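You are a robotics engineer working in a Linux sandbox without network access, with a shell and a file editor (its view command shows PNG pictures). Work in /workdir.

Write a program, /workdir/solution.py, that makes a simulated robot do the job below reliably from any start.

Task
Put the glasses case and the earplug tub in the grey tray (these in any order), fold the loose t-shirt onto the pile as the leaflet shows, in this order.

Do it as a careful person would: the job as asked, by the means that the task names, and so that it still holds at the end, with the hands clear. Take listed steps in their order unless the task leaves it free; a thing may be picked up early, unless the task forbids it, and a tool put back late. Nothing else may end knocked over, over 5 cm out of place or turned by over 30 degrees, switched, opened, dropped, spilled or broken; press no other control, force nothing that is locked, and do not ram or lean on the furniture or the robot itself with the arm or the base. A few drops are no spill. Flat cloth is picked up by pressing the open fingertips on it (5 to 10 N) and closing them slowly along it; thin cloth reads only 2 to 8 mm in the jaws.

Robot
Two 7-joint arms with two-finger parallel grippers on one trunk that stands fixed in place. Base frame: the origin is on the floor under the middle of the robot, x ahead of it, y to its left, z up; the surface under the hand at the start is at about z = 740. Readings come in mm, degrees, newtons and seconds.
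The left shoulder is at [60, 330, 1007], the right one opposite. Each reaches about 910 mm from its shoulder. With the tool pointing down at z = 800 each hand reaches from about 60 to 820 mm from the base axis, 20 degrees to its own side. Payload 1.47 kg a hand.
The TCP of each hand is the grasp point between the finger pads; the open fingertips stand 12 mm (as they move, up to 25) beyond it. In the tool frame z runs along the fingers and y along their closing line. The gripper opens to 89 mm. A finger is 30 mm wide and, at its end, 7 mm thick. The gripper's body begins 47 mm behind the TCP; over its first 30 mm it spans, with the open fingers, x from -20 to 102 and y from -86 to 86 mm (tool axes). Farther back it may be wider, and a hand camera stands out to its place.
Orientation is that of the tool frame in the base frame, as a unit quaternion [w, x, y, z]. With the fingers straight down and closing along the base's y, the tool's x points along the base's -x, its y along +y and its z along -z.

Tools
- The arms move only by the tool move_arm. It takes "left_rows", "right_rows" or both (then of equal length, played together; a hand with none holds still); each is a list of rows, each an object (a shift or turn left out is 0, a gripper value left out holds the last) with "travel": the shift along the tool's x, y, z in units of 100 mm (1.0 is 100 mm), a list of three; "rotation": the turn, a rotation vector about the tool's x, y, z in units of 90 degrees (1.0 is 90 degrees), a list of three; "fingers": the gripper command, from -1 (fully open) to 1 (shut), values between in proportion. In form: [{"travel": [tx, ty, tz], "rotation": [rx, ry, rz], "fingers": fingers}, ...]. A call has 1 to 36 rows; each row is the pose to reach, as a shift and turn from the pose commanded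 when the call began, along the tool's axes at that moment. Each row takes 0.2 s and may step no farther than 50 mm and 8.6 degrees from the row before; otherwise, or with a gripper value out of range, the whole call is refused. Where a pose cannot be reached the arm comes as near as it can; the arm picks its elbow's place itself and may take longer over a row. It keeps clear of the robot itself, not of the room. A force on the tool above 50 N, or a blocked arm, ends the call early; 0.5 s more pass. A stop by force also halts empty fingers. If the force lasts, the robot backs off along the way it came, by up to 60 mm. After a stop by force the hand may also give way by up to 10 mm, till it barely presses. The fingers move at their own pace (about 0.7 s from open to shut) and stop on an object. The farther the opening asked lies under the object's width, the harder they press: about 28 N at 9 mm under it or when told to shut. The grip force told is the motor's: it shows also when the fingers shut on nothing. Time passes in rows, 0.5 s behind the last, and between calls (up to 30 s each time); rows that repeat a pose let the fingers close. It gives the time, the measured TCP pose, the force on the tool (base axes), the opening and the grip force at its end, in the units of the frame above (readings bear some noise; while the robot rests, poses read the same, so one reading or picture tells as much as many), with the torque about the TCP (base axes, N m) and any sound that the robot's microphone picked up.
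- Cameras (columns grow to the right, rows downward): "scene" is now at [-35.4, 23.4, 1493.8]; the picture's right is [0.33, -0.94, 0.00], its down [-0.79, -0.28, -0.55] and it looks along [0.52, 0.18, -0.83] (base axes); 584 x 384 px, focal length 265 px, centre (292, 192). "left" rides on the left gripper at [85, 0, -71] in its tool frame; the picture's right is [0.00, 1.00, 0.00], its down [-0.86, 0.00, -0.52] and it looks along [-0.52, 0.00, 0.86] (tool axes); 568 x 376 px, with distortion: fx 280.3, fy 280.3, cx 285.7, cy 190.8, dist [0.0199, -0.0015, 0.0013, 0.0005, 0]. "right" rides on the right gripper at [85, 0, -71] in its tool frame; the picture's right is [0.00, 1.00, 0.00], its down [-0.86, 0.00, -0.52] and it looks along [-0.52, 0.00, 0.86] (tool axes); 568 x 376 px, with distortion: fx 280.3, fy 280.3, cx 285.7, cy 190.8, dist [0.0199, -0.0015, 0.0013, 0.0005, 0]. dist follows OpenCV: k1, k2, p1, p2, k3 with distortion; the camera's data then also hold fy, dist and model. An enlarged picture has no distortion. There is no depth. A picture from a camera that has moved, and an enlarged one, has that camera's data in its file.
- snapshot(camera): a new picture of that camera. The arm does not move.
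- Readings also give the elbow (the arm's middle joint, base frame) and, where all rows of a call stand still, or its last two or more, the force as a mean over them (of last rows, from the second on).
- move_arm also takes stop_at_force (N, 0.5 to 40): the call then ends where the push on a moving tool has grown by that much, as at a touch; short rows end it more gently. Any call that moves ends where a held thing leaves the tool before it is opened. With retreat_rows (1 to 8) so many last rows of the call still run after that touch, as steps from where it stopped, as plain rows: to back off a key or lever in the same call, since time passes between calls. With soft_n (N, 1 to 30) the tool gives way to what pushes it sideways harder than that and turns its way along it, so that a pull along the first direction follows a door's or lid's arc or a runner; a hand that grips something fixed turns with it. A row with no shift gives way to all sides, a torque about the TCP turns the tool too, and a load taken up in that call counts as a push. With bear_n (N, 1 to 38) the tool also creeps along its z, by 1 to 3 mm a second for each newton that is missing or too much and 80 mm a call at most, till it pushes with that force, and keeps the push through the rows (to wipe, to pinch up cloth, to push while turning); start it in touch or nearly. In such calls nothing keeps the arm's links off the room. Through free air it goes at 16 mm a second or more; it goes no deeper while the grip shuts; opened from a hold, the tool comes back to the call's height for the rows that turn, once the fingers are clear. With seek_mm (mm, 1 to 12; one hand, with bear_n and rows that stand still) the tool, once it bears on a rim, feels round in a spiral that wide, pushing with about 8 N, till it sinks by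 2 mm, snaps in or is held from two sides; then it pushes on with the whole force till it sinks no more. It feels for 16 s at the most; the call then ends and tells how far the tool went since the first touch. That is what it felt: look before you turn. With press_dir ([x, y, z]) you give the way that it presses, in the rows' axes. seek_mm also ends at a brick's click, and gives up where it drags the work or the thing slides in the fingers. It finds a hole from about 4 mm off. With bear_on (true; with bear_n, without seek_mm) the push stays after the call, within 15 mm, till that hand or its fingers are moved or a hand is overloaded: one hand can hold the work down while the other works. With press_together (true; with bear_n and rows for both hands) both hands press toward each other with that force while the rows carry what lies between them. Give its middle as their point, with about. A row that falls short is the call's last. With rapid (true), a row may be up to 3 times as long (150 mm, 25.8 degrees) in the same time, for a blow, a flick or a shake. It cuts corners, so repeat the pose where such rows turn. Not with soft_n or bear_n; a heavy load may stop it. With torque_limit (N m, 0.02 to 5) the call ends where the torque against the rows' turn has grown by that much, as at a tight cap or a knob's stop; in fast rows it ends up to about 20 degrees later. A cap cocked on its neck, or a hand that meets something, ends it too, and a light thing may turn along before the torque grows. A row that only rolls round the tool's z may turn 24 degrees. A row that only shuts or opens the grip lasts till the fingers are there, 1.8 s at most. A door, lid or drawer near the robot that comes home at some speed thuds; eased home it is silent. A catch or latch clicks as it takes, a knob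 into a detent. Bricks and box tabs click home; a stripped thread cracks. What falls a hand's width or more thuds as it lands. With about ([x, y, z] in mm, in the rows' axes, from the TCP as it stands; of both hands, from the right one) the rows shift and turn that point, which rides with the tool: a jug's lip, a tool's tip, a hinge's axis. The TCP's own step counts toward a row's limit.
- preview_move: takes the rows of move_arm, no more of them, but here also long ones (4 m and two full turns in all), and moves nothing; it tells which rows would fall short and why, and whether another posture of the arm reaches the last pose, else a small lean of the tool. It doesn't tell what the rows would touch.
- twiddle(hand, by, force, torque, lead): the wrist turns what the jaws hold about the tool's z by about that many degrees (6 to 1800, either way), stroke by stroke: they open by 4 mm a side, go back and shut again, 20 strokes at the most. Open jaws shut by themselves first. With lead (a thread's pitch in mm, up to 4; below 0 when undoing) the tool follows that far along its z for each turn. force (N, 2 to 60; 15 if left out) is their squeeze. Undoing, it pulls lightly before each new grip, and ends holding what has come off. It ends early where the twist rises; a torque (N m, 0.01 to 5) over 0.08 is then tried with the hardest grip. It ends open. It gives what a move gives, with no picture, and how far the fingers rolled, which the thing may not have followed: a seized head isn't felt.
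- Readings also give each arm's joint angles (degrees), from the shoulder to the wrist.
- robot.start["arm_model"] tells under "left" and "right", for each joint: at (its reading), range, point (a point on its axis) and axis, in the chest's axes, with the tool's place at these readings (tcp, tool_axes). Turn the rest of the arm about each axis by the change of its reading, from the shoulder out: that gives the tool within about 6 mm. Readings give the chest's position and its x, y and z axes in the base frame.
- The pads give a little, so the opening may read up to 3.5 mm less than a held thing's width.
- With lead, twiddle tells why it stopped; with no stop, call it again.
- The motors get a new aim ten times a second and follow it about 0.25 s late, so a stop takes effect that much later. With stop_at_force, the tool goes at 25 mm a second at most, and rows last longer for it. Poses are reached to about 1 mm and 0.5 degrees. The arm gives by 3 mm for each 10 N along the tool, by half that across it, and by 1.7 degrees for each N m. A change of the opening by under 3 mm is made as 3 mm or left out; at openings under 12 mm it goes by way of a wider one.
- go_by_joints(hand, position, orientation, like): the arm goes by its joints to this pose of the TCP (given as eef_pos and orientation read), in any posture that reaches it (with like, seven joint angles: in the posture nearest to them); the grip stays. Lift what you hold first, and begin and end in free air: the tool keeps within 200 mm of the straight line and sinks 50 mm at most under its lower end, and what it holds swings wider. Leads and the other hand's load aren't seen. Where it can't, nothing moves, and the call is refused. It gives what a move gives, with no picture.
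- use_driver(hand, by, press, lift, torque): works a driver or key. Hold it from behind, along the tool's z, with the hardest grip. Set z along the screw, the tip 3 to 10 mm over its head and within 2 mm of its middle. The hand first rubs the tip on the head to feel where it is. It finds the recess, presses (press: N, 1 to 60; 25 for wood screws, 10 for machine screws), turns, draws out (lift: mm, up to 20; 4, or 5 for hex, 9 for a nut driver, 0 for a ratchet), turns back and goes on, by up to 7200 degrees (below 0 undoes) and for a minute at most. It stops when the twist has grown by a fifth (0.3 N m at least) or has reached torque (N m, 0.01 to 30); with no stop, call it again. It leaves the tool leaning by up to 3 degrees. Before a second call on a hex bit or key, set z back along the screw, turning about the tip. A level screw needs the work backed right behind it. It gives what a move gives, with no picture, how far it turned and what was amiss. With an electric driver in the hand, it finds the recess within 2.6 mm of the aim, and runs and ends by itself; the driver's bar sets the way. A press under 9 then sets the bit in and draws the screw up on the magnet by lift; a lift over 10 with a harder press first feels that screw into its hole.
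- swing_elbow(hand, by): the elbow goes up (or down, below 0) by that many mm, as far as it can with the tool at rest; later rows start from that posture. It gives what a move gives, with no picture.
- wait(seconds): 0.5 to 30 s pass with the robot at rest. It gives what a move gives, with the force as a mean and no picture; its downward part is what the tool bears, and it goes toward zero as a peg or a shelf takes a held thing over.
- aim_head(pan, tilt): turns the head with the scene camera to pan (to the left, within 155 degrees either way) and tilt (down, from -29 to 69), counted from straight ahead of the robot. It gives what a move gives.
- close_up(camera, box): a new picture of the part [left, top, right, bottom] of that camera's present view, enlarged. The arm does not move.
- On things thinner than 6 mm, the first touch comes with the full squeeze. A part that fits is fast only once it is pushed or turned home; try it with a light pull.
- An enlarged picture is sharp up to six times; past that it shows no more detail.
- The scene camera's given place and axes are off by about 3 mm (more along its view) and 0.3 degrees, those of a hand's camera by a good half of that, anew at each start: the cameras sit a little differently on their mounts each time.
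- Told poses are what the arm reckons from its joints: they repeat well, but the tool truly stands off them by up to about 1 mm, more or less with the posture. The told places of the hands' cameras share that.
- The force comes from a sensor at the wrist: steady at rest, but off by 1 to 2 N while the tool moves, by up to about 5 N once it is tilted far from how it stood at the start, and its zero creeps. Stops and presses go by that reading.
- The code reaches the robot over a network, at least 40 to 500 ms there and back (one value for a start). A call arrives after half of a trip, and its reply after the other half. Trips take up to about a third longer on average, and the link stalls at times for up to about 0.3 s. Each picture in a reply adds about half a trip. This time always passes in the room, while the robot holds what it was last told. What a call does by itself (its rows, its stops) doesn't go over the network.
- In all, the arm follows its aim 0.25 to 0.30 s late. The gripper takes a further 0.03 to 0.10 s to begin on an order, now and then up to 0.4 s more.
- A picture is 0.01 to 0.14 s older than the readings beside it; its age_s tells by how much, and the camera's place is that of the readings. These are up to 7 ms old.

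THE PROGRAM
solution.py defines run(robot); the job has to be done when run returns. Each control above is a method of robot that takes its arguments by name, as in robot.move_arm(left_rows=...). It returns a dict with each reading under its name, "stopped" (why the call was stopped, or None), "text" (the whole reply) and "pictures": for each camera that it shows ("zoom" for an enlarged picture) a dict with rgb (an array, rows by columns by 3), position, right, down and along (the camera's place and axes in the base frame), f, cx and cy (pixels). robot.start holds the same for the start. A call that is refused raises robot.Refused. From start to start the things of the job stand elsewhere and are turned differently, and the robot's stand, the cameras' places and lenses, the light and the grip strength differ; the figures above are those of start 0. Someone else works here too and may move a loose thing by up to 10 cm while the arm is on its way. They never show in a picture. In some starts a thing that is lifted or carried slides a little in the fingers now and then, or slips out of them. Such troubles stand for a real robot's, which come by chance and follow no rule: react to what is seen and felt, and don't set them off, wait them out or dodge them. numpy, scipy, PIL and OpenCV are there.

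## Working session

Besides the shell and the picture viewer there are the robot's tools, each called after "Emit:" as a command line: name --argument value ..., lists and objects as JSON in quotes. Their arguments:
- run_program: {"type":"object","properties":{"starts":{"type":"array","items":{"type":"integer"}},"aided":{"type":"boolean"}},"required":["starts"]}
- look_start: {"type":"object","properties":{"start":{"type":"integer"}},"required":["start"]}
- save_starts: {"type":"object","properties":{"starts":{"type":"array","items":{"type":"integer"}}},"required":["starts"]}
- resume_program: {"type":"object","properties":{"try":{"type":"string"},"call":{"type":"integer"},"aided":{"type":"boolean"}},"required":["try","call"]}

Start 0 reads:
t: 0.0
left_eef_pos: [407.7, 219.4, 1084.0]
left_orientation: [0.0, -0.001, 1.0, 0.0]
left_force: [0.0, 0.0, 0.0]
left_wrist_torque: [0.0, 0.0, 0.0]
left_gripper_width: 89.0
left_gripper_force: 0.1
left_joint angles: [84.5, -38.1, -46.9, 117.8, -26.9, 90.3, -135.7]
left_elbow: [84.0, 486.1, 1260.0]
right_eef_pos: [387.2, -58.4, 1074.4]
right_orientation: [0.0, 0.0, 1.0, 0.0]
right_force: [0.0, 0.0, 0.0]
right_wrist_torque: [0.0, 0.0, 0.0]
right_gripper_width: 89.0
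right_gripper_force: 0.1
right_joint angles: [35.3, -10.5, 3.9, 110.6, 0.7, 79.9, -140.9]
right_elbow: [56.1, -328.1, 1305.0]
chest position: [0.1, 0.1, 1007.1]
chest axes: [[1.0, 0.0, 0.0], [0.0, 1.0, 0.0], [0.0, 0.0, 1.0]]
head pan, tilt: [19.4, 56.5]
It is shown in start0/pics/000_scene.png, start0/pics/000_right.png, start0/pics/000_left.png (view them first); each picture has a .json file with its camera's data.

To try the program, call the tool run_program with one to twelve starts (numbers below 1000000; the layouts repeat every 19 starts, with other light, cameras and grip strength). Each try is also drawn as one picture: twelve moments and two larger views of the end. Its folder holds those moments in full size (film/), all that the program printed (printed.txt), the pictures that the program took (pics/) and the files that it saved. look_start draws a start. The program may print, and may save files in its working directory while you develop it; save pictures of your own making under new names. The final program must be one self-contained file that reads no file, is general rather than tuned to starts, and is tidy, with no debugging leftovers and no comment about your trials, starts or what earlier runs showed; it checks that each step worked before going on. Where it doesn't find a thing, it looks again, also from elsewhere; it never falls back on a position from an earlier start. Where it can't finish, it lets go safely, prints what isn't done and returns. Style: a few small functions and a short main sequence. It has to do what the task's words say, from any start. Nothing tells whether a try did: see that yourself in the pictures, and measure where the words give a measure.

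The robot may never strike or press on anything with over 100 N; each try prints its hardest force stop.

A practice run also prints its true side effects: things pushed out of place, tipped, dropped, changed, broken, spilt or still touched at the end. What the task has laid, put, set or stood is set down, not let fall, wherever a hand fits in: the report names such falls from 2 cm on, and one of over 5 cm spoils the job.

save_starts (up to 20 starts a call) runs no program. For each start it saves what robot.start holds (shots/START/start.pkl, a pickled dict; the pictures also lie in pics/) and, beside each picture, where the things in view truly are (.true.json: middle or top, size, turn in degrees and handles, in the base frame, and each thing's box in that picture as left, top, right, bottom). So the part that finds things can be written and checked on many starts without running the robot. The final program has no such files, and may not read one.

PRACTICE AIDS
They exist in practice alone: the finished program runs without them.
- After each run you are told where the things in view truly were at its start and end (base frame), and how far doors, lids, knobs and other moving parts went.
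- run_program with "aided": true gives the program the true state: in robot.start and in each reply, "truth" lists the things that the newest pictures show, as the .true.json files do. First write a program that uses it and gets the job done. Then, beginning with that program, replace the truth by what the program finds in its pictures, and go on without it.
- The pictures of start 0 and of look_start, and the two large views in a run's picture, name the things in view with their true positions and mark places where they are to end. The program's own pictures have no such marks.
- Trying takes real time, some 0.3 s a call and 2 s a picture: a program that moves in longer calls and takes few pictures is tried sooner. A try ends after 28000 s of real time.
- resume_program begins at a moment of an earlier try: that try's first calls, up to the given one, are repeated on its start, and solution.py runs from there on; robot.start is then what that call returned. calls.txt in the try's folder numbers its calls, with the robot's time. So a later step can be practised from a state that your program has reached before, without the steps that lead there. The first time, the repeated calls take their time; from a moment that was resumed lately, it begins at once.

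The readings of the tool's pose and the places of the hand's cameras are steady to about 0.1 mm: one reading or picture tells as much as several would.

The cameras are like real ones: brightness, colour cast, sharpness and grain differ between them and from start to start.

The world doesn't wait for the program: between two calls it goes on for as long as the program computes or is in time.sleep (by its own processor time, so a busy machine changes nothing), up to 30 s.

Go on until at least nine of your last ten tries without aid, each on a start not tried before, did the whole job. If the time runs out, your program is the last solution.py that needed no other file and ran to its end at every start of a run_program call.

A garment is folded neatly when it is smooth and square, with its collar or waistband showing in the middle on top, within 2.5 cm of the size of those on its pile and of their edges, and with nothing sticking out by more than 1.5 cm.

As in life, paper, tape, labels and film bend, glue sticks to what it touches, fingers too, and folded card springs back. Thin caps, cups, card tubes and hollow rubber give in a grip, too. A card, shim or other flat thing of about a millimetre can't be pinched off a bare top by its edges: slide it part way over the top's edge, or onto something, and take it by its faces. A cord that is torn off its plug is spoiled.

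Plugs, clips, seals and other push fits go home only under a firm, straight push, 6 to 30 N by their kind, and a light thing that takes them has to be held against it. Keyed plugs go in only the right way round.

```bash
cd /workdir; ls -laR . | head -50; cat start0/pics/*.json; nproc; free -g; python3 -c "import cv2, scipy, numpy; print(cv2.__version__, scipy.__version__, numpy.__version__)"
```

```text
.:
total 16
drwxr-xr-x  4 agent agent 4096 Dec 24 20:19 .
drwxr-xr-x 22 root  root  4096 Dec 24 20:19 ..
drwxr-xr-x  2 agent agent 4096 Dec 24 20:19 pics
drwxr-xr-x  3 agent agent 4096 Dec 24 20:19 start0

./pics:
total 8
drwxr-xr-x 2 agent agent 4096 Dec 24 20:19 .
drwxr-xr-x 4 agent agent 4096 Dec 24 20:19 ..

./start0:
total 12
drwxr-xr-x 3 agent agent 4096 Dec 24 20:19 .
drwxr-xr-x 4 agent agent 4096 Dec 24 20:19 ..
drwxr-xr-x 2 agent agent 4096 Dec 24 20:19 pics

./start0/pics:
total 924
drwxr-xr-x 2 agent agent   4096 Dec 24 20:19 .
drwxr-xr-x 3 agent agent   4096 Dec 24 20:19 ..
-rw-r--r-- 1 agent agent    272 Jan  1  1970 000_left.json
-rw-r--r-- 1 agent agent 326257 Jan  1  1970 000_left.png
-rw-r--r-- 1 agent agent    268 Jan  1  1970 000_right.json
-rw-r--r-- 1 agent agent 278361 Jan  1  1970 000_right.png
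-rw-r--r-- 1 agent agent    195 Jan  1  1970 000_scene.json
-rw-r--r-- 1 agent agent 316075 Jan  1  1970 000_scene.png
{"position": [322.5, 219.2, 1155.2], "right": [-0.0001, 1.0, 0.0005], "down": [0.8558, -0.0002, 0.5174], "along": [0.5174, 0.0006, -0.8558], "f": 280.3, "cx": 285.7, "cy": 190.8, "fy": 280.3, "dist": [0.0199, -0.0015, 0.0013, 0.0005, 0], "model": "radial", "age_s": 0.025}{"position": [301.8, -58.6, 1144.4], "right": [0.0013, 1.0, 0.0008], "down": [0.8557, -0.0016, 0.5176], "along": [0.5176, 0.0, -0.8557], "f": 280.3, "cx": 285.7, "cy": 190.8, "fy": 280.3, "dist": [0.0199, -0.0015, 0.0013, 0.0005, 0], "model": "radial", "age_s": 0.029}{"position": [-35.4, 23.4, 1493.8], "right": [0.3323, -0.9432, 0.0], "down": [-0.7863, -0.2771, -0.5522], "along": [0.5209, 0.1835, -0.8337], "f": 265.1, "cx": 292.0, "cy": 192.0, "age_s": 0.036}2
               total        used        free      shared  buff/cache   available
Mem:               3           0           3           0           0           3
Swap:              0           0           0
4.12.0 1.16.1 2.3.5
```

View /workdir/start0/pics/000_scene.png

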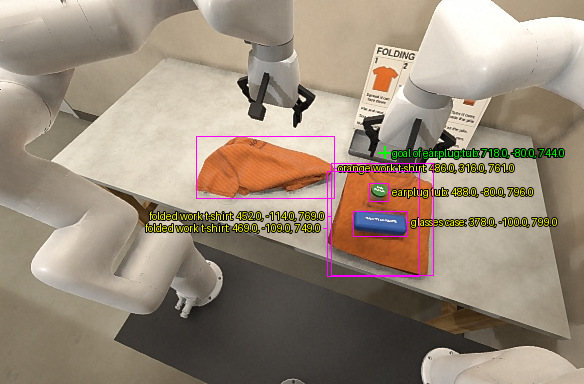

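View /workdir/start0/pics/000_right.png

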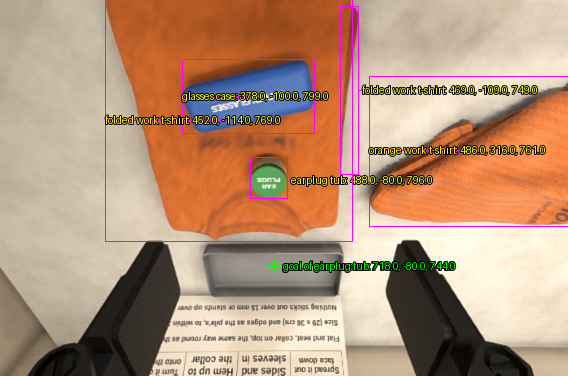

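View /workdir/start0/pics/000_left.png

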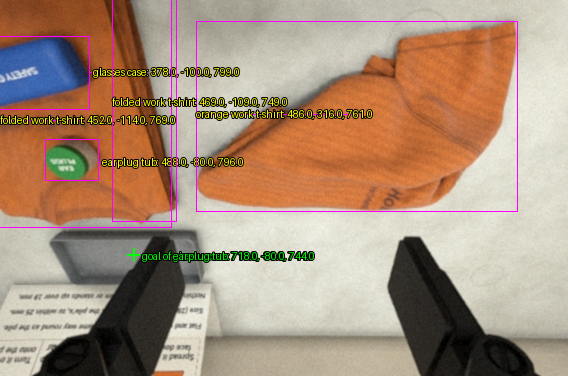

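Emit:
save_starts --starts '[0,1,2,3,4,5,6,7,8,9,10,11,12,13,14,15,16,17,18]'

```text
shots/0: start.pkl, pics/000_scene.true.json, pics/000_right.true.json, pics/000_left.true.json
shots/1: start.pkl, pics/000_scene.true.json, pics/000_right.true.json, pics/000_left.true.json
shots/2: start.pkl, pics/000_scene.true.json, pics/000_right.true.json, pics/000_left.true.json
shots/3: start.pkl, pics/000_scene.true.json, pics/000_right.true.json, pics/000_left.true.json
shots/4: start.pkl, pics/000_scene.true.json, pics/000_right.true.json, pics/000_left.true.json
shots/5: start.pkl, pics/000_scene.true.json, pics/000_right.true.json, pics/000_left.true.json
shots/6: start.pkl, pics/000_scene.true.json, pics/000_right.true.json, pics/000_left.true.json
shots/7: start.pkl, pics/000_scene.true.json, pics/000_right.true.json, pics/000_left.true.json
shots/8: start.pkl, pics/000_scene.true.json, pics/000_right.true.json, pics/000_left.true.json
shots/9: start.pkl, pics/000_scene.true.json, pics/000_right.true.json, pics/000_left.true.json
shots/10: start.pkl, pics/000_scene.true.json, pics/000_right.true.json, pics/000_left.true.json
shots/11: start.pkl, pics/000_scene.true.json, pics/000_right.true.json, pics/000_left.true.json
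shots/12: start.pkl, pics/000_scene.true.json, pics/000_right.true.json, pics/000_left.true.json
shots/13: start.pkl, pics/000_scene.true.json, pics/000_right.true.json, pics/000_left.true.json
shots/14: start.pkl, pics/000_scene.true.json, pics/000_right.true.json, pics/000_left.true.json
shots/15: start.pkl, pics/000_scene.true.json, pics/000_right.true.json, pics/000_left.true.json
shots/16: start.pkl, pics/000_scene.true.json, pics/000_right.true.json, pics/000_left.true.json
shots/17: start.pkl, pics/000_scene.true.json, pics/000_right.true.json, pics/000_left.true.json
shots/18: start.pkl, pics/000_scene.true.json, pics/000_right.true.json, pics/000_left.true.json
```

```bash
cd /workdir; ls shots/0 shots/0/pics; cat shots/0/pics/000_scene.true.json; echo; python3 -c "
import pickle,numpy as np
d=pickle.load(open('shots/0/start.pkl','rb'))
def show(d,ind=0):
    for k,v in d.items():
        if isinstance(v,dict):
            print(' '*ind+str(k)); show(v,ind+2)
        elif isinstance(v,np.ndarray): print(' '*ind+str(k),v.shape,v.dtype)
        else: print(' '*ind+str(k),repr(v)[:3000])
show(d)
"
python3 -c "
from PIL import Image
ims=[Image.open(f'/workdir/shots/{i}/pics/000_scene.png') for i in range(19)]
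for k in range(0,19,9):
    S=Image.new('RGB',(584*3,384*3))
    for j,im in enumerate(ims[k:k+9]): S.paste(im,((j%3)*584,(j//3)*384))
    S.save(f'/tmp/m{k}.png')
"; pip list 2>/dev/null
```

```text
shots/0:
pics
start.pkl

shots/0/pics:
000_left.json
000_left.png
000_left.true.json
000_right.json
000_right.png
000_right.true.json
000_scene.json
000_scene.png
000_scene.true.json
{"time_s": 0.0, "things": [{"name": "glasses case", "centre": [378.0, -100.0, 799.0], "size": [148.0, 53.0, 40.0], "yaw": -78.0, "tilt": 0, "foot_top_z": [779.0, 819.0], "box": [353, 211, 407, 236]}, {"name": "grey tray inside", "top": [718.0, -80.0, 744.0], "size": [248.0, 108.0], "yaw": -90.0}, {"name": "earplug tub", "centre": [488.0, -80.0, 796.0], "size": [50.0, 50.0, 34.0], "yaw": -90.0, "tilt": 0, "foot_top_z": [779.0, 813.0], "box": [369, 183, 388, 201]}, {"name": "orange work t-shirt", "centre": [486.0, 316.0, 761.0], "corners": [[323.0, 498.0, 751.0], [512.0, 91.0, 768.0], [566.0, 92.0, 774.0], [564.0, 488.0, 742.0]], "top_z": 815.0, "own_corners": [[383.0, 340.0, 761.0], [433.0, 302.0, 759.0], [383.0, 331.0, 741.0], [348.0, 510.0, 741.0]], "lies_open": 0.25, "neck": [558.0, 447.0, 741.0], "box": [196, 136, 334, 198]}, {"name": "folded work t-shirt", "centre": [452.0, -114.0, 769.0], "size": [286.0, 372.0, 20.0], "yaw": -89.0, "tilt": 0, "foot_top_z": [760.0, 779.0], "box": [331, 163, 433, 275]}, {"name": "folded work t-shirt", "centre": [469.0, -109.0, 749.0], "size": [286.0, 372.0, 20.0], "yaw": -91.0, "tilt": 0, "foot_top_z": [736.0, 762.0], "box": [327, 171, 419, 276]}]}
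stopped None
text 't: 0.0\nleft_eef_pos: [407.7, 219.4, 1084.0]\nleft_orientation: [0.0, -0.001, 1.0, 0.0]\nleft_force: [0.0, 0.0, 0.0]\nleft_wrist_torque: [0.0, 0.0, 0.0]\nleft_gripper_width: 89.0\nleft_gripper_force: 0.1\nleft_joint angles: [84.5, -38.1, -46.9, 117.8, -26.9, 90.3, -135.7]\nleft_elbow: [84.0, 486.1, 1260.0]\nright_eef_pos: [387.2, -58.4, 1074.4]\nright_orientation: [0.0, 0.0, 1.0, 0.0]\nright_force: [0.0, 0.0, 0.0]\nright_wrist_torque: [0.0, 0.0, 0.0]\nright_gripper_width: 89.0\nright_gripper_force: 0.1\nright_joint angles: [35.3, -10.5, 3.9, 110.6, 0.7, 79.9, -140.9]\nright_elbow: [56.1, -328.1, 1305.0]\nchest position: [0.1, 0.1, 1007.1]\nchest axes: [[1.0, 0.0, 0.0], [0.0, 1.0, 0.0], [0.0, 0.0, 1.0]]\nhead pan, tilt: [19.4, 56.5]'
t 0.0
left_eef_pos [407.7, 219.4, 1084.0]
left_orientation [0.0, -0.001, 1.0, 0.0]
left_force [0.0, 0.0, 0.0]
left_wrist_torque [0.0, 0.0, 0.0]
left_gripper_width 89.0
left_gripper_force 0.1
left_joint angles [84.5, -38.1, -46.9, 117.8, -26.9, 90.3, -135.7]
left_elbow [84.0, 486.1, 1260.0]
right_eef_pos [387.2, -58.4, 1074.4]
right_orientation [0.0, 0.0, 1.0, 0.0]
right_force [0.0, 0.0, 0.0]
right_wrist_torque [0.0, 0.0, 0.0]
right_gripper_width 89.0
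right_gripper_force 0.1
right_joint angles [35.3, -10.5, 3.9, 110.6, 0.7, 79.9, -140.9]
right_elbow [56.1, -328.1, 1305.0]
chest position [0.1, 0.1, 1007.1]
chest axes [[1.0, 0.0, 0.0], [0.0, 1.0, 0.0], [0.0, 0.0, 1.0]]
head pan, tilt [19.4, 56.5]
pictures
  scene
    position (3,) float64
    right (3,) float64
    down (3,) float64
    along (3,) float64
    f 265.1
    cx 292.0
    cy 192.0
    age_s 0.036
    rgb (384, 584, 3) uint8
  right
    position (3,) float64
    right (3,) float64
    down (3,) float64
    along (3,) float64
    f 280.3
    cx 285.7
    cy 190.8
    fy 280.3
    dist (5,) float64
    model 'radial'
    age_s 0.029
    rgb (376, 568, 3) uint8
  left
    position (3,) float64
    right (3,) float64
    down (3,) float64
    along (3,) float64
    f 280.3
    cx 285.7
    cy 190.8
    fy 280.3
    dist (5,) float64
    model 'radial'
    age_s 0.025
    rgb (376, 568, 3) uint8
arm_model
  left
    at [84.49, -38.13, -46.95, 117.83, -26.87, 90.31, -135.71]
    range [[-175.0, 175.0], [-116.0, 118.0], [-175.0, 175.0], [-3.0, 181.0], [-175.0, 175.0], [-95.0, 178.0], [-175.0, 175.0]]
    point [[60.0, 330.0, 0.0], [60.0, 330.0, 0.0], [42.6, 510.1, 230.5], [83.5, 485.7, 252.6], [353.0, 272.1, 323.7], [353.0, 272.1, 323.7], [407.6, 219.1, 226.7]]
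    axis [[0.0, 0.0, -1.0], [0.9954, 0.0961, 0.0], [0.0593, -0.6145, -0.7867], [0.6243, 0.6378, -0.4511], [-0.7165, 0.6975, -0.0055], [0.6975, 0.7165, 0.0009], [-0.0006, -0.0006, 1.0]]
    slides [False, False, False, False, False, False, False]
    tcp [407.7, 219.2, 76.9]
    tool_axes [[-1.0, -0.001, -0.0006], [-0.001, 1.0, 0.0006], [0.0006, 0.0006, -1.0]]
  right
    at [35.34, -10.55, 3.9, 110.61, 0.73, 79.85, -140.93]
    range [[-175.0, 175.0], [-116.0, 118.0], [-175.0, 175.0], [-3.0, 181.0], [-175.0, 175.0], [-95.0, 178.0], [-175.0, 175.0]]
    point [[60.0, -330.0, 0.0], [60.0, -330.0, 0.0], [16.2, -361.0, 288.0], [56.2, -328.3, 297.6], [328.0, -106.6, 313.9], [328.0, -106.6, 313.9], [387.1, -58.7, 217.0]]
    axis [[0.0, 0.0, 1.0], [-0.5784, 0.8158, 0.0], [-0.1493, -0.1059, 0.9831], [-0.6316, 0.7752, -0.0125], [0.7647, 0.6202, -0.1752], [-0.6299, 0.7767, 0.0002], [0.0007, 0.0008, -1.0]]
    slides [False, False, False, False, False, False, False]
    tcp [387.2, -58.5, 67.2]
    tool_axes [[-1.0, 0.0005, -0.0007], [0.0005, 1.0, 0.0008], [0.0007, 0.0008, -1.0]]
```

View /tmp/m0.png

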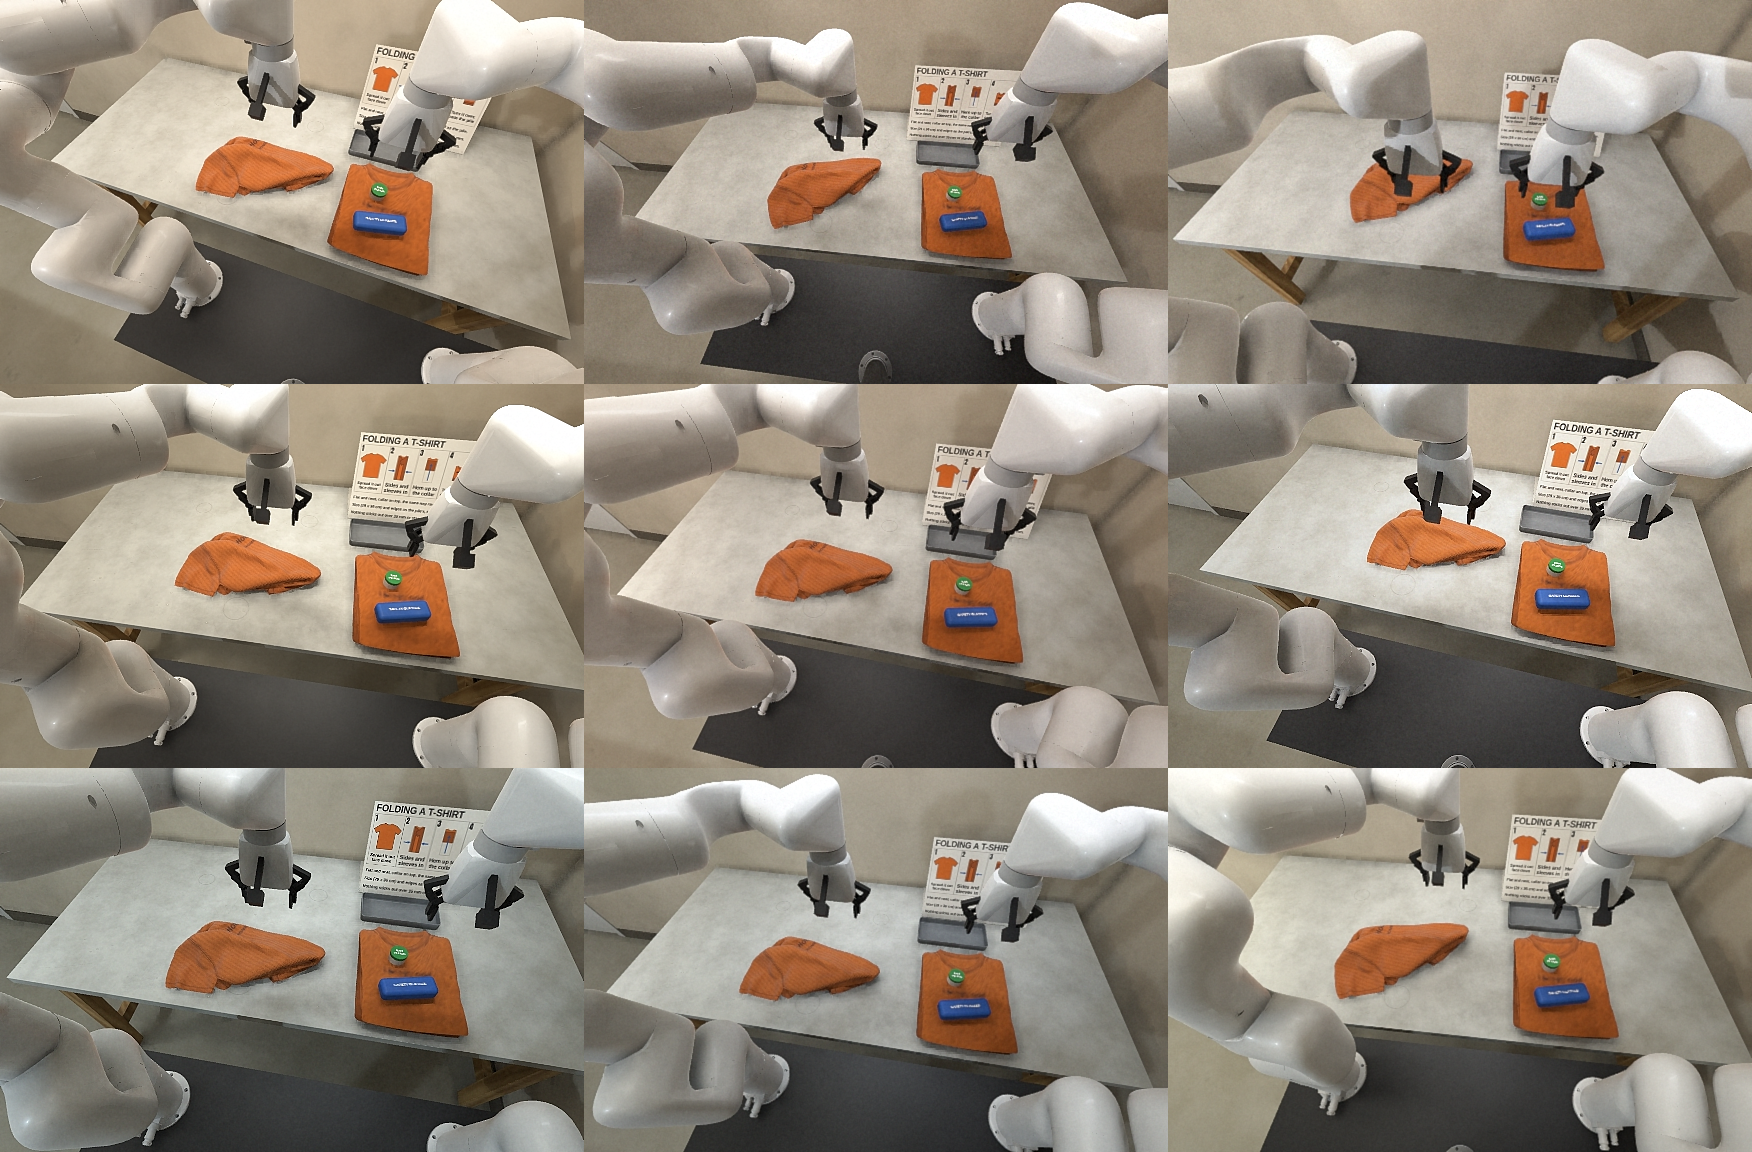

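View /tmp/m9.png

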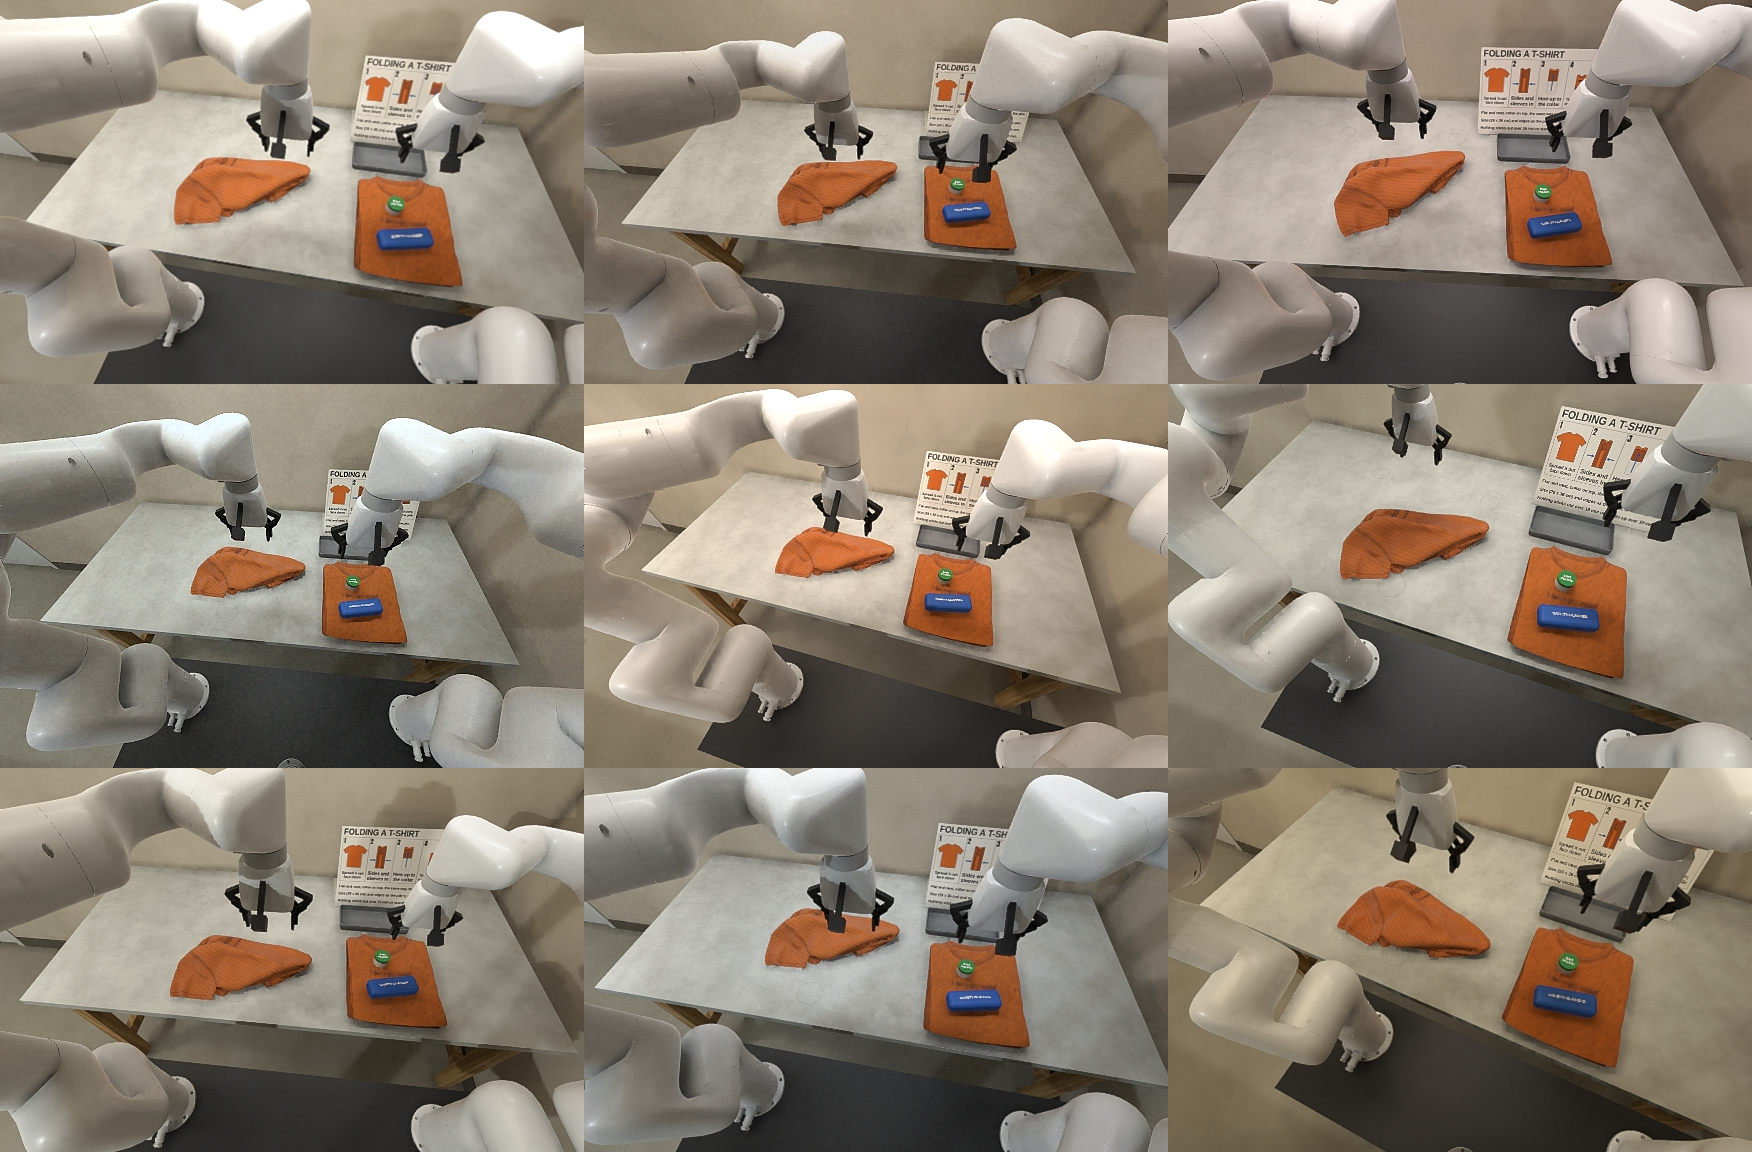

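```bash
cd /workdir; python3 -c "
import json,pickle
for i in range(19):
    d=json.load(open(f'shots/{i}/pics/000_scene.true.json'))
    s=pickle.load(open(f'shots/{i}/start.pkl','rb'))
    print('---',i, s['left_eef_pos'],s['right_eef_pos'],s['pictures']['scene']['position'],s['pictures']['scene']['f'], s['head pan, tilt'], s['pictures']['left']['f'], s['chest position'], s['arm_model']['left']['point'][0])
    for t in d['things']:
        if 'own_corners' in t: print('  shirt',t['centre'],t['own_corners'],t['neck'],t['top_z'],t['lies_open'])
        else: print('  ',t['name'],t.get('centre',t.get('top')),t['size'],t['yaw'])
"
```

```text
--- 0 [407.7, 219.4, 1084.0] [387.2, -58.4, 1074.4] [ -35.4   23.4 1493.8] 265.1 [19.4, 56.5] 280.3 [0.1, 0.1, 1007.1] [60.0, 330.0, 0.0]
   glasses case [378.0, -100.0, 799.0] [148.0, 53.0, 40.0] -78.0
   grey tray inside [718.0, -80.0, 744.0] [248.0, 108.0] -90.0
   earplug tub [488.0, -80.0, 796.0] [50.0, 50.0, 34.0] -90.0
  shirt [486.0, 316.0, 761.0] [[383.0, 340.0, 761.0], [433.0, 302.0, 759.0], [383.0, 331.0, 741.0], [348.0, 510.0, 741.0]] [558.0, 447.0, 741.0] 815.0 0.25
   folded work t-shirt [452.0, -114.0, 769.0] [286.0, 372.0, 20.0] -89.0
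   folded work t-shirt [469.0, -109.0, 749.0] [286.0, 372.0, 20.0] -91.0
--- 1 [442.0, 138.1, 1010.5] [389.6, -249.0, 1080.7] [ -32.3    7.2 1493.2] 225.1 [5.9, 57.0] 280.3 [0.0, -0.0, 1007.0] [60.0, 330.0, 0.0]
   glasses case [328.0, -250.0, 799.0] [148.0, 53.0, 40.0] -78.0
   grey tray inside [668.0, -230.0, 744.0] [248.0, 108.0] -90.0
   earplug tub [438.0, -230.0, 796.0] [50.0, 50.0, 34.0] -90.0
  shirt [458.0, 262.0, 761.0] [[353.0, 258.0, 761.0], [410.0, 234.0, 759.0], [355.0, 250.0, 741.0], [274.0, 413.0, 741.0]] [493.0, 407.0, 741.0] 815.0 0.25
   folded work t-shirt [402.0, -264.0, 769.0] [286.0, 372.0, 20.0] -89.0
   folded work t-shirt [419.0, -259.0, 749.0] [286.0, 372.0, 20.0] -91.0
   grey tray [668.0, -230.0, 755.0] [260.0, 120.0, 30.0] -90.0
--- 2 [365.2, 141.6, 1082.0] [372.2, -121.1, 1078.9] [ -24.3    9.  1504. ] 277.3 [6.6, 48.6] 280.3 [0.3, -0.1, 1007.0] [60.0, 330.0, 0.0]
   glasses case [478.0, -200.0, 799.0] [148.0, 53.0, 40.0] -78.0
   grey tray inside [818.0, -180.0, 744.0] [248.0, 108.0] -90.0
   earplug tub [588.0, -180.0, 796.0] [50.0, 50.0, 34.0] -90.0
  shirt [664.0, 274.0, 761.0] [[560.0, 276.0, 761.0], [615.0, 249.0, 759.0], [561.0, 267.0, 741.0], [489.0, 434.0, 741.0]] [707.0, 418.0, 741.0] 815.0 0.25
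   folded work t-shirt [552.0, -214.0, 769.0] [286.0, 372.0, 20.0] -89.0
   folded work t-shirt [569.0, -209.0, 749.0] [286.0, 372.0, 20.0] -91.0
--- 3 [446.3, 122.6, 1051.3] [394.5, -241.6, 1045.5] [ -30.4   10.7 1495.9] 274.6 [8.5, 54.7] 280.3 [-0.1, 0.1, 1006.9] [60.0, 330.0, 0.0]
   glasses case [378.0, -250.0, 799.0] [148.0, 53.0, 40.0] -78.0
   grey tray inside [718.0, -230.0, 744.0] [248.0, 108.0] -90.0
   earplug tub [488.0, -230.0, 796.0] [50.0, 50.0, 34.0] -90.0
  shirt [500.0, 237.0, 761.0] [[409.0, 288.0, 761.0], [445.0, 238.0, 759.0], [406.0, 280.0, 741.0], [422.0, 461.0, 741.0]] [606.0, 343.0, 741.0] 815.0 0.25
   folded work t-shirt [452.0, -264.0, 769.0] [286.0, 372.0, 20.0] -89.0
   folded work t-shirt [469.0, -259.0, 749.0] [286.0, 372.0, 20.0] -91.0
   grey tray [718.0, -230.0, 755.0] [260.0, 120.0, 30.0] -90.0
--- 4 [428.1, 174.8, 1067.8] [371.5, -125.6, 1095.5] [ -32.8   13.6 1493.7] 251.5 [11.1, 56.5] 280.3 [0.0, 0.0, 1006.8] [60.0, 330.0, 0.0]
   glasses case [328.0, -200.0, 799.0] [148.0, 53.0, 40.0] -78.0
   grey tray inside [668.0, -180.0, 744.0] [248.0, 108.0] -90.0
   earplug tub [438.0, -180.0, 796.0] [50.0, 50.0, 34.0] -90.0
  shirt [438.0, 301.0, 761.0] [[339.0, 336.0, 761.0], [383.0, 293.0, 759.0], [338.0, 327.0, 741.0], [321.0, 508.0, 741.0]] [524.0, 424.0, 741.0] 815.0 0.25
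   folded work t-shirt [402.0, -214.0, 769.0] [286.0, 372.0, 20.0] -89.0
   folded work t-shirt [419.0, -209.0, 749.0] [286.0, 372.0, 20.0] -91.0
--- 5 [369.3, 132.4, 1076.9] [475.7, -249.1, 1013.6] [ -34.8   15.6 1492.1] 265.2 [13.1, 57.9] 280.3 [-0.1, 0.1, 1007.1] [60.0, 330.0, 0.0]
   glasses case [377.0, -197.0, 799.0] [148.0, 53.0, 40.0] -77.0
   grey tray inside [718.0, -180.0, 744.0] [248.0, 108.0] -90.0
   earplug tub [487.0, -176.0, 796.0] [50.0, 50.0, 34.0] -89.0
  shirt [536.0, 233.0, 761.0] [[438.0, 270.0, 761.0], [481.0, 226.0, 759.0], [437.0, 262.0, 741.0], [426.0, 444.0, 741.0]] [625.0, 354.0, 741.0] 815.0 0.25
   folded work t-shirt [451.0, -210.0, 769.0] [286.0, 372.0, 20.0] -88.0
   folded work t-shirt [468.0, -204.0, 749.0] [286.0, 372.0, 20.0] -91.0
   grey tray [718.0, -180.0, 755.0] [260.0, 120.0, 30.0] -90.0
--- 6 [440.3, 140.9, 1053.6] [439.0, -239.6, 1067.8] [ -30.1   12.2 1496.6] 301.5 [9.7, 54.2] 280.3 [0.0, -0.0, 1007.0] [60.0, 330.0, 0.0]
   glasses case [427.0, -228.0, 799.0] [148.0, 53.0, 40.0] -77.0
   grey tray inside [768.0, -230.0, 744.0] [248.0, 108.0] -90.0
   earplug tub [537.0, -207.0, 796.0] [50.0, 50.0, 34.0] -89.0
  shirt [487.0, 246.0, 761.0] [[387.0, 279.0, 761.0], [432.0, 237.0, 759.0], [386.0, 271.0, 741.0], [367.0, 452.0, 741.0]] [571.0, 370.0, 741.0] 815.0 0.25
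   folded work t-shirt [501.0, -241.0, 769.0] [286.0, 372.0, 20.0] -88.0
   folded work t-shirt [518.0, -235.0, 749.0] [286.0, 372.0, 20.0] -91.0
--- 7 [426.1, 180.8, 1056.0] [420.0, -194.3, 1053.6] [ -30.3   11.2 1496.2] 252.2 [8.8, 54.5] 280.3 [-0.2, 0.1, 1007.0] [60.0, 330.0, 0.0]
   glasses case [328.0, -200.0, 799.0] [148.0, 53.0, 40.0] -78.0
   grey tray inside [668.0, -180.0, 744.0] [248.0, 108.0] -90.0
   earplug tub [438.0, -180.0, 796.0] [50.0, 50.0, 34.0] -90.0
  shirt [420.0, 316.0, 761.0] [[324.0, 358.0, 761.0], [366.0, 312.0, 759.0], [323.0, 350.0, 741.0], [321.0, 532.0, 741.0]] [516.0, 432.0, 741.0] 815.0 0.25
   folded work t-shirt [402.0, -214.0, 769.0] [286.0, 372.0, 20.0] -89.0
   folded work t-shirt [419.0, -209.0, 749.0] [286.0, 372.0, 20.0] -91.0
   grey tray [668.0, -180.0, 755.0] [260.0, 120.0, 30.0] -90.0
--- 8 [508.6, 102.7, 1029.8] [409.1, -216.4, 1049.8] [ -31.9    7.4 1493.7] 264.9 [6.0, 56.6] 280.3 [-0.0, -0.0, 1006.8] [60.0, 330.0, 0.0]
   glasses case [328.0, -248.0, 799.0] [148.0, 53.0, 40.0] -78.0
   grey tray inside [668.0, -230.0, 744.0] [248.0, 108.0] -90.0
   earplug tub [438.0, -228.0, 796.0] [50.0, 50.0, 34.0] -90.0
  shirt [462.0, 264.0, 761.0] [[357.0, 268.0, 761.0], [412.0, 240.0, 759.0], [358.0, 260.0, 741.0], [290.0, 428.0, 741.0]] [508.0, 406.0, 741.0] 815.0 0.25
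   folded work t-shirt [401.0, -262.0, 769.0] [286.0, 372.0, 20.0] -89.0
   folded work t-shirt [419.0, -257.0, 749.0] [286.0, 372.0, 20.0] -91.0
   grey tray [668.0, -230.0, 755.0] [260.0, 120.0, 30.0] -90.0
--- 9 [380.5, 91.1, 1060.2] [409.0, -216.7, 1047.6] [ -31.6   11.5 1494.6] 263.1 [9.3, 55.8] 280.3 [-0.0, 0.2, 1007.1] [60.0, 330.0, 0.0]
   glasses case [328.0, -250.0, 799.0] [148.0, 53.0, 40.0] -78.0
   grey tray inside [668.0, -230.0, 744.0] [248.0, 108.0] -90.0
   earplug tub [438.0, -230.0, 796.0] [50.0, 50.0, 34.0] -90.0
  shirt [467.0, 276.0, 761.0] [[363.0, 288.0, 761.0], [416.0, 256.0, 759.0], [364.0, 279.0, 741.0], [308.0, 453.0, 741.0]] [524.0, 415.0, 741.0] 815.0 0.25
   folded work t-shirt [402.0, -264.0, 769.0] [286.0, 372.0, 20.0] -89.0
   folded work t-shirt [419.0, -259.0, 749.0] [286.0, 372.0, 20.0] -91.0
   grey tray [668.0, -230.0, 755.0] [260.0, 120.0, 30.0] -90.0
--- 10 [439.6, 144.2, 1026.4] [361.0, -152.6, 1085.3] [ -28.9    7.5 1497.4] 246.8 [5.9, 53.6] 280.3 [0.0, 0.0, 1007.1] [60.0, 330.0, 0.0]
   glasses case [428.0, -250.0, 799.0] [148.0, 53.0, 40.0] -78.0
   grey tray inside [768.0, -230.0, 744.0] [248.0, 108.0] -90.0
   earplug tub [538.0, -230.0, 796.0] [50.0, 50.0, 34.0] -90.0
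  shirt [532.0, 211.0, 761.0] [[427.0, 216.0, 761.0], [482.0, 188.0, 759.0], [428.0, 208.0, 741.0], [362.0, 377.0, 741.0]] [580.0, 353.0, 741.0] 815.0 0.25
   folded work t-shirt [502.0, -264.0, 769.0] [286.0, 372.0, 20.0] -89.0
   folded work t-shirt [519.0, -259.0, 749.0] [286.0, 372.0, 20.0] -91.0
--- 11 [432.3, 165.2, 1047.3] [399.2, -235.0, 1055.5] [ -31.3    3.7 1494. ] 267.7 [3.0, 56.3] 280.3 [-0.1, -0.0, 1007.0] [60.0, 330.0, 0.0]
   glasses case [328.0, -250.0, 799.0] [148.0, 53.0, 40.0] -78.0
   grey tray inside [668.0, -230.0, 744.0] [248.0, 108.0] -90.0
   earplug tub [438.0, -230.0, 796.0] [50.0, 50.0, 34.0] -90.0
  shirt [486.0, 234.0, 761.0] [[381.0, 231.0, 761.0], [438.0, 207.0, 759.0], [383.0, 222.0, 741.0], [303.0, 386.0, 741.0]] [522.0, 379.0, 741.0] 815.0 0.25
   folded work t-shirt [402.0, -264.0, 769.0] [286.0, 372.0, 20.0] -89.0
   folded work t-shirt [419.0, -259.0, 749.0] [286.0, 372.0, 20.0] -91.0
   grey tray [668.0, -230.0, 755.0] [260.0, 120.0, 30.0] -90.0
--- 12 [432.8, 162.8, 1068.9] [368.1, -133.0, 1088.9] [ -27.9    7.  1498.6] 221.2 [5.4, 52.7] 280.3 [-0.2, -0.0, 1007.1] [60.0, 330.0, 0.0]
   glasses case [378.0, -200.0, 799.0] [148.0, 53.0, 40.0] -78.0
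   grey tray inside [718.0, -180.0, 744.0] [248.0, 108.0] -90.0
   earplug tub [488.0, -180.0, 796.0] [50.0, 50.0, 34.0] -90.0
  shirt [543.0, 250.0, 761.0] [[445.0, 288.0, 761.0], [488.0, 243.0, 759.0], [444.0, 279.0, 741.0], [433.0, 461.0, 741.0]] [633.0, 370.0, 741.0] 815.0 0.25
   folded work t-shirt [452.0, -214.0, 769.0] [286.0, 372.0, 20.0] -89.0
   folded work t-shirt [469.0, -209.0, 749.0] [286.0, 372.0, 20.0] -91.0
--- 13 [411.1, 213.1, 1075.2] [446.8, -119.8, 1049.0] [ -30.5   19.6 1498.2] 241.9 [15.3, 53.0] 280.3 [-0.1, 0.1, 1006.9] [60.0, 330.0, 0.0]
   glasses case [428.0, -100.0, 799.0] [148.0, 53.0, 40.0] -78.0
   grey tray inside [768.0, -80.0, 744.0] [248.0, 108.0] -90.0
   earplug tub [538.0, -80.0, 796.0] [50.0, 50.0, 34.0] -90.0
  shirt [578.0, 365.0, 761.0] [[476.0, 391.0, 761.0], [524.0, 352.0, 759.0], [476.0, 382.0, 741.0], [443.0, 562.0, 741.0]] [652.0, 495.0, 741.0] 815.0 0.25
   folded work t-shirt [502.0, -114.0, 769.0] [286.0, 372.0, 20.0] -89.0
   folded work t-shirt [519.0, -109.0, 749.0] [286.0, 372.0, 20.0] -91.0
   grey tray [768.0, -80.0, 755.0] [260.0, 120.0, 30.0] -90.0
--- 14 [557.9, 325.7, 1004.5] [426.7, -180.1, 1064.8] [ -37.8   21.5 1490.6] 290.3 [18.5, 59.1] 280.3 [0.0, 0.1, 1007.0] [60.0, 330.0, 0.0]
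   glasses case [328.0, -150.0, 799.0] [148.0, 53.0, 40.0] -78.0
   grey tray inside [668.0, -130.0, 744.0] [248.0, 108.0] -90.0
   earplug tub [438.0, -130.0, 796.0] [50.0, 50.0, 34.0] -90.0
  shirt [465.0, 343.0, 761.0] [[360.0, 343.0, 761.0], [417.0, 317.0, 759.0], [362.0, 335.0, 741.0], [288.0, 501.0, 741.0]] [507.0, 487.0, 741.0] 815.0 0.25
   folded work t-shirt [402.0, -164.0, 769.0] [286.0, 372.0, 20.0] -89.0
   folded work t-shirt [419.0, -159.0, 749.0] [286.0, 372.0, 20.0] -91.0
   grey tray [668.0, -130.0, 755.0] [260.0, 120.0, 30.0] -90.0
--- 15 [379.4, 97.5, 1096.5] [463.2, -250.8, 998.3] [ -28.4    8.  1498.1] 267.2 [6.3, 53.1] 280.3 [0.1, -0.2, 1007.0] [60.0, 330.0, 0.0]
   glasses case [428.0, -250.0, 799.0] [148.0, 53.0, 40.0] -78.0
   grey tray inside [768.0, -230.0, 744.0] [248.0, 108.0] -90.0
   earplug tub [538.0, -230.0, 796.0] [50.0, 50.0, 34.0] -90.0
  shirt [495.0, 243.0, 761.0] [[396.0, 278.0, 761.0], [440.0, 235.0, 759.0], [395.0, 270.0, 741.0], [380.0, 451.0, 741.0]] [581.0, 366.0, 741.0] 815.0 0.25
   folded work t-shirt [502.0, -264.0, 769.0] [286.0, 372.0, 20.0] -89.0
   folded work t-shirt [519.0, -259.0, 749.0] [286.0, 372.0, 20.0] -91.0
   grey tray [768.0, -230.0, 755.0] [260.0, 120.0, 30.0] -90.0
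--- 16 [368.0, 134.2, 1077.5] [364.5, -143.4, 1079.9] [ -30.1   12.3 1496.5] 271.6 [9.8, 54.2] 280.3 [-0.0, 0.0, 1007.1] [60.0, 330.0, 0.0]
   glasses case [378.0, -200.0, 799.0] [148.0, 53.0, 40.0] -78.0
   grey tray inside [718.0, -180.0, 744.0] [248.0, 108.0] -90.0
   earplug tub [488.0, -180.0, 796.0] [50.0, 50.0, 34.0] -90.0
  shirt [579.0, 282.0, 761.0] [[477.0, 309.0, 761.0], [525.0, 270.0, 759.0], [477.0, 300.0, 741.0], [446.0, 480.0, 741.0]] [655.0, 412.0, 741.0] 815.0 0.25
   folded work t-shirt [452.0, -214.0, 769.0] [286.0, 372.0, 20.0] -89.0
   folded work t-shirt [469.0, -209.0, 749.0] [286.0, 372.0, 20.0] -91.0
--- 17 [372.2, 275.1, 1082.9] [383.8, -78.8, 1074.4] [ -41.2   27.2 1489.5] 295.9 [24.1, 60.1] 280.3 [-0.0, 0.0, 1007.0] [60.0, 330.0, 0.0]
   glasses case [327.0, -91.0, 799.0] [148.0, 53.0, 40.0] -78.0
   grey tray inside [668.0, -80.0, 744.0] [248.0, 108.0] -90.0
   earplug tub [437.0, -71.0, 796.0] [50.0, 50.0, 34.0] -90.0
  shirt [417.0, 388.0, 761.0] [[324.0, 437.0, 761.0], [362.0, 388.0, 759.0], [322.0, 428.0, 741.0], [333.0, 610.0, 741.0]] [520.0, 496.0, 741.0] 815.0 0.25
   folded work t-shirt [400.0, -105.0, 769.0] [286.0, 372.0, 20.0] -89.0
   folded work t-shirt [418.0, -99.0, 749.0] [286.0, 372.0, 20.0] -91.0
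   grey tray [668.0, -80.0, 755.0] [260.0, 120.0, 30.0] -90.0
--- 18 [448.2, 115.6, 1007.4] [442.4, -261.7, 1025.3] [ -32.7   11.5 1493.4] 259.0 [9.4, 56.8] 280.3 [0.0, 0.0, 1007.1] [60.0, 330.0, 0.0]
   glasses case [328.0, -250.0, 799.0] [148.0, 53.0, 40.0] -78.0
   grey tray inside [668.0, -230.0, 744.0] [248.0, 108.0] -90.0
   earplug tub [438.0, -230.0, 796.0] [50.0, 50.0, 34.0] -90.0
  shirt [478.0, 265.0, 761.0] [[376.0, 287.0, 761.0], [425.0, 250.0, 759.0], [376.0, 279.0, 741.0], [338.0, 457.0, 741.0]] [549.0, 397.0, 741.0] 815.0 0.25
   folded work t-shirt [402.0, -264.0, 769.0] [286.0, 372.0, 20.0] -89.0
   folded work t-shirt [419.0, -259.0, 749.0] [286.0, 372.0, 20.0] -91.0
   grey tray [668.0, -230.0, 755.0] [260.0, 120.0, 30.0] -90.0
   t-shirt leaflet [846.0, -318.0, 873.0] [420.0, 193.0, 265.0] -90.0
```

```bash
mkdir -p /workdir/dev; cd /workdir; cat > dev/lib0.py <<'EOF'
import numpy as np, cv2, pickle, time
from scipy.spatial.transform import Rotation as Rot, Slerp
HANDS=("left","right")
def down(yaw=0.0, pitch=0.0, roll=0.0):
    return Rot.from_euler("z",yaw,degrees=True)*Rot.from_euler("y",pitch,degrees=True)*Rot.from_euler("x",roll,degrees=True)*Rot.from_quat([0,1,0,0])
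class Rig:
    def __init__(s, robot):
        s.robot=robot; s.last=robot.start; s.grip={h:(-1.0 if robot.start[h+"_gripper_width"]>60 else 1.0) for h in HANDS}
    def pose(s,h):
        w,x,y,z=s.last[h+"_orientation"]
        return np.array(s.last[h+"_eef_pos"],float), Rot.from_quat([x,y,z,w])
    def play(s, paths, **kw):
        n=max(len(p) for p in paths.values())
        for i in range(0,n,36):
            args={}
            for h,p in paths.items():
                p0,R0=s.pose(h); rows=[]
                for k in range(i,min(n,i+36)):
                    q,R,g=p[min(k,len(p)-1)]
                    rows.append({"travel":(R0.inv().apply(q-p0)/100).tolist(),"rotation":((R0.inv()*R).as_rotvec(degrees=True)/90).tolist(),"fingers":float(g)})
                    s.grip[h]=g
                args[h+"_rows"]=rows
            s.last=s.robot.move_arm(**args,**kw)
            if s.last["stopped"]: print("STOPPED",s.last["stopped"]); break
        return s.last
    def go(s, step=40, turn=7.5, grip=None, kw={}, **goals):
        paths={}; n=1
        for h,(q,R) in goals.items():
            p0,R0=s.pose(h)
            n=max(n,int(np.ceil(np.linalg.norm(np.array(q)-p0)/step)),int(np.ceil(np.degrees((R0.inv()*R).magnitude())/turn)))
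        for h,(q,R) in goals.items():
            p0,R0=s.pose(h); rv=(R0.inv()*R).as_rotvec(); g=s.grip[h] if grip is None else grip
            paths[h]=[(p0+(np.array(q)-p0)*k/n,R0*Rot.from_rotvec(rv*k/n),g) for k in range(1,n+1)]
        return s.play(paths,**kw)
EOF
cat dev/lib0.py > solution.py; cat >> solution.py <<'EOF'
def run(robot):
    r=Rig(robot)
    t=time.time()
    a=r.go(left=([430,300,1150],down()),right=([520,-80,1050],down(0,-35)))
    print(a["text"], list(a["pictures"]), time.time()-t)
    a=robot.snapshot(camera="right"); print(a["text"]); print(time.time()-t)
    a=robot.close_up(camera="right",box=[100,60,470,376]); print(a["text"])
    a=robot.snapshot(camera="left")
    a=r.go(left=([300,600,1150],down()),right=([300,-500,1100],down()))
    print(a["text"])
    a=robot.aim_head(pan=5,tilt=55); print(a["text"])
    a=robot.snapshot(camera="scene")
    a=robot.close_up(camera="scene",box=[290,20,450,160]); print(a["text"])
    a=robot.close_up(camera="scene",box=[100,100,300,240]); print(a["text"]); print(a["pictures"]["zoom"]["rgb"].shape,{k:v for k,v in a["pictures"]["zoom"].items() if k!="rgb"})
    print(time.time()-t)
EOF
```

```text
(no output)
```

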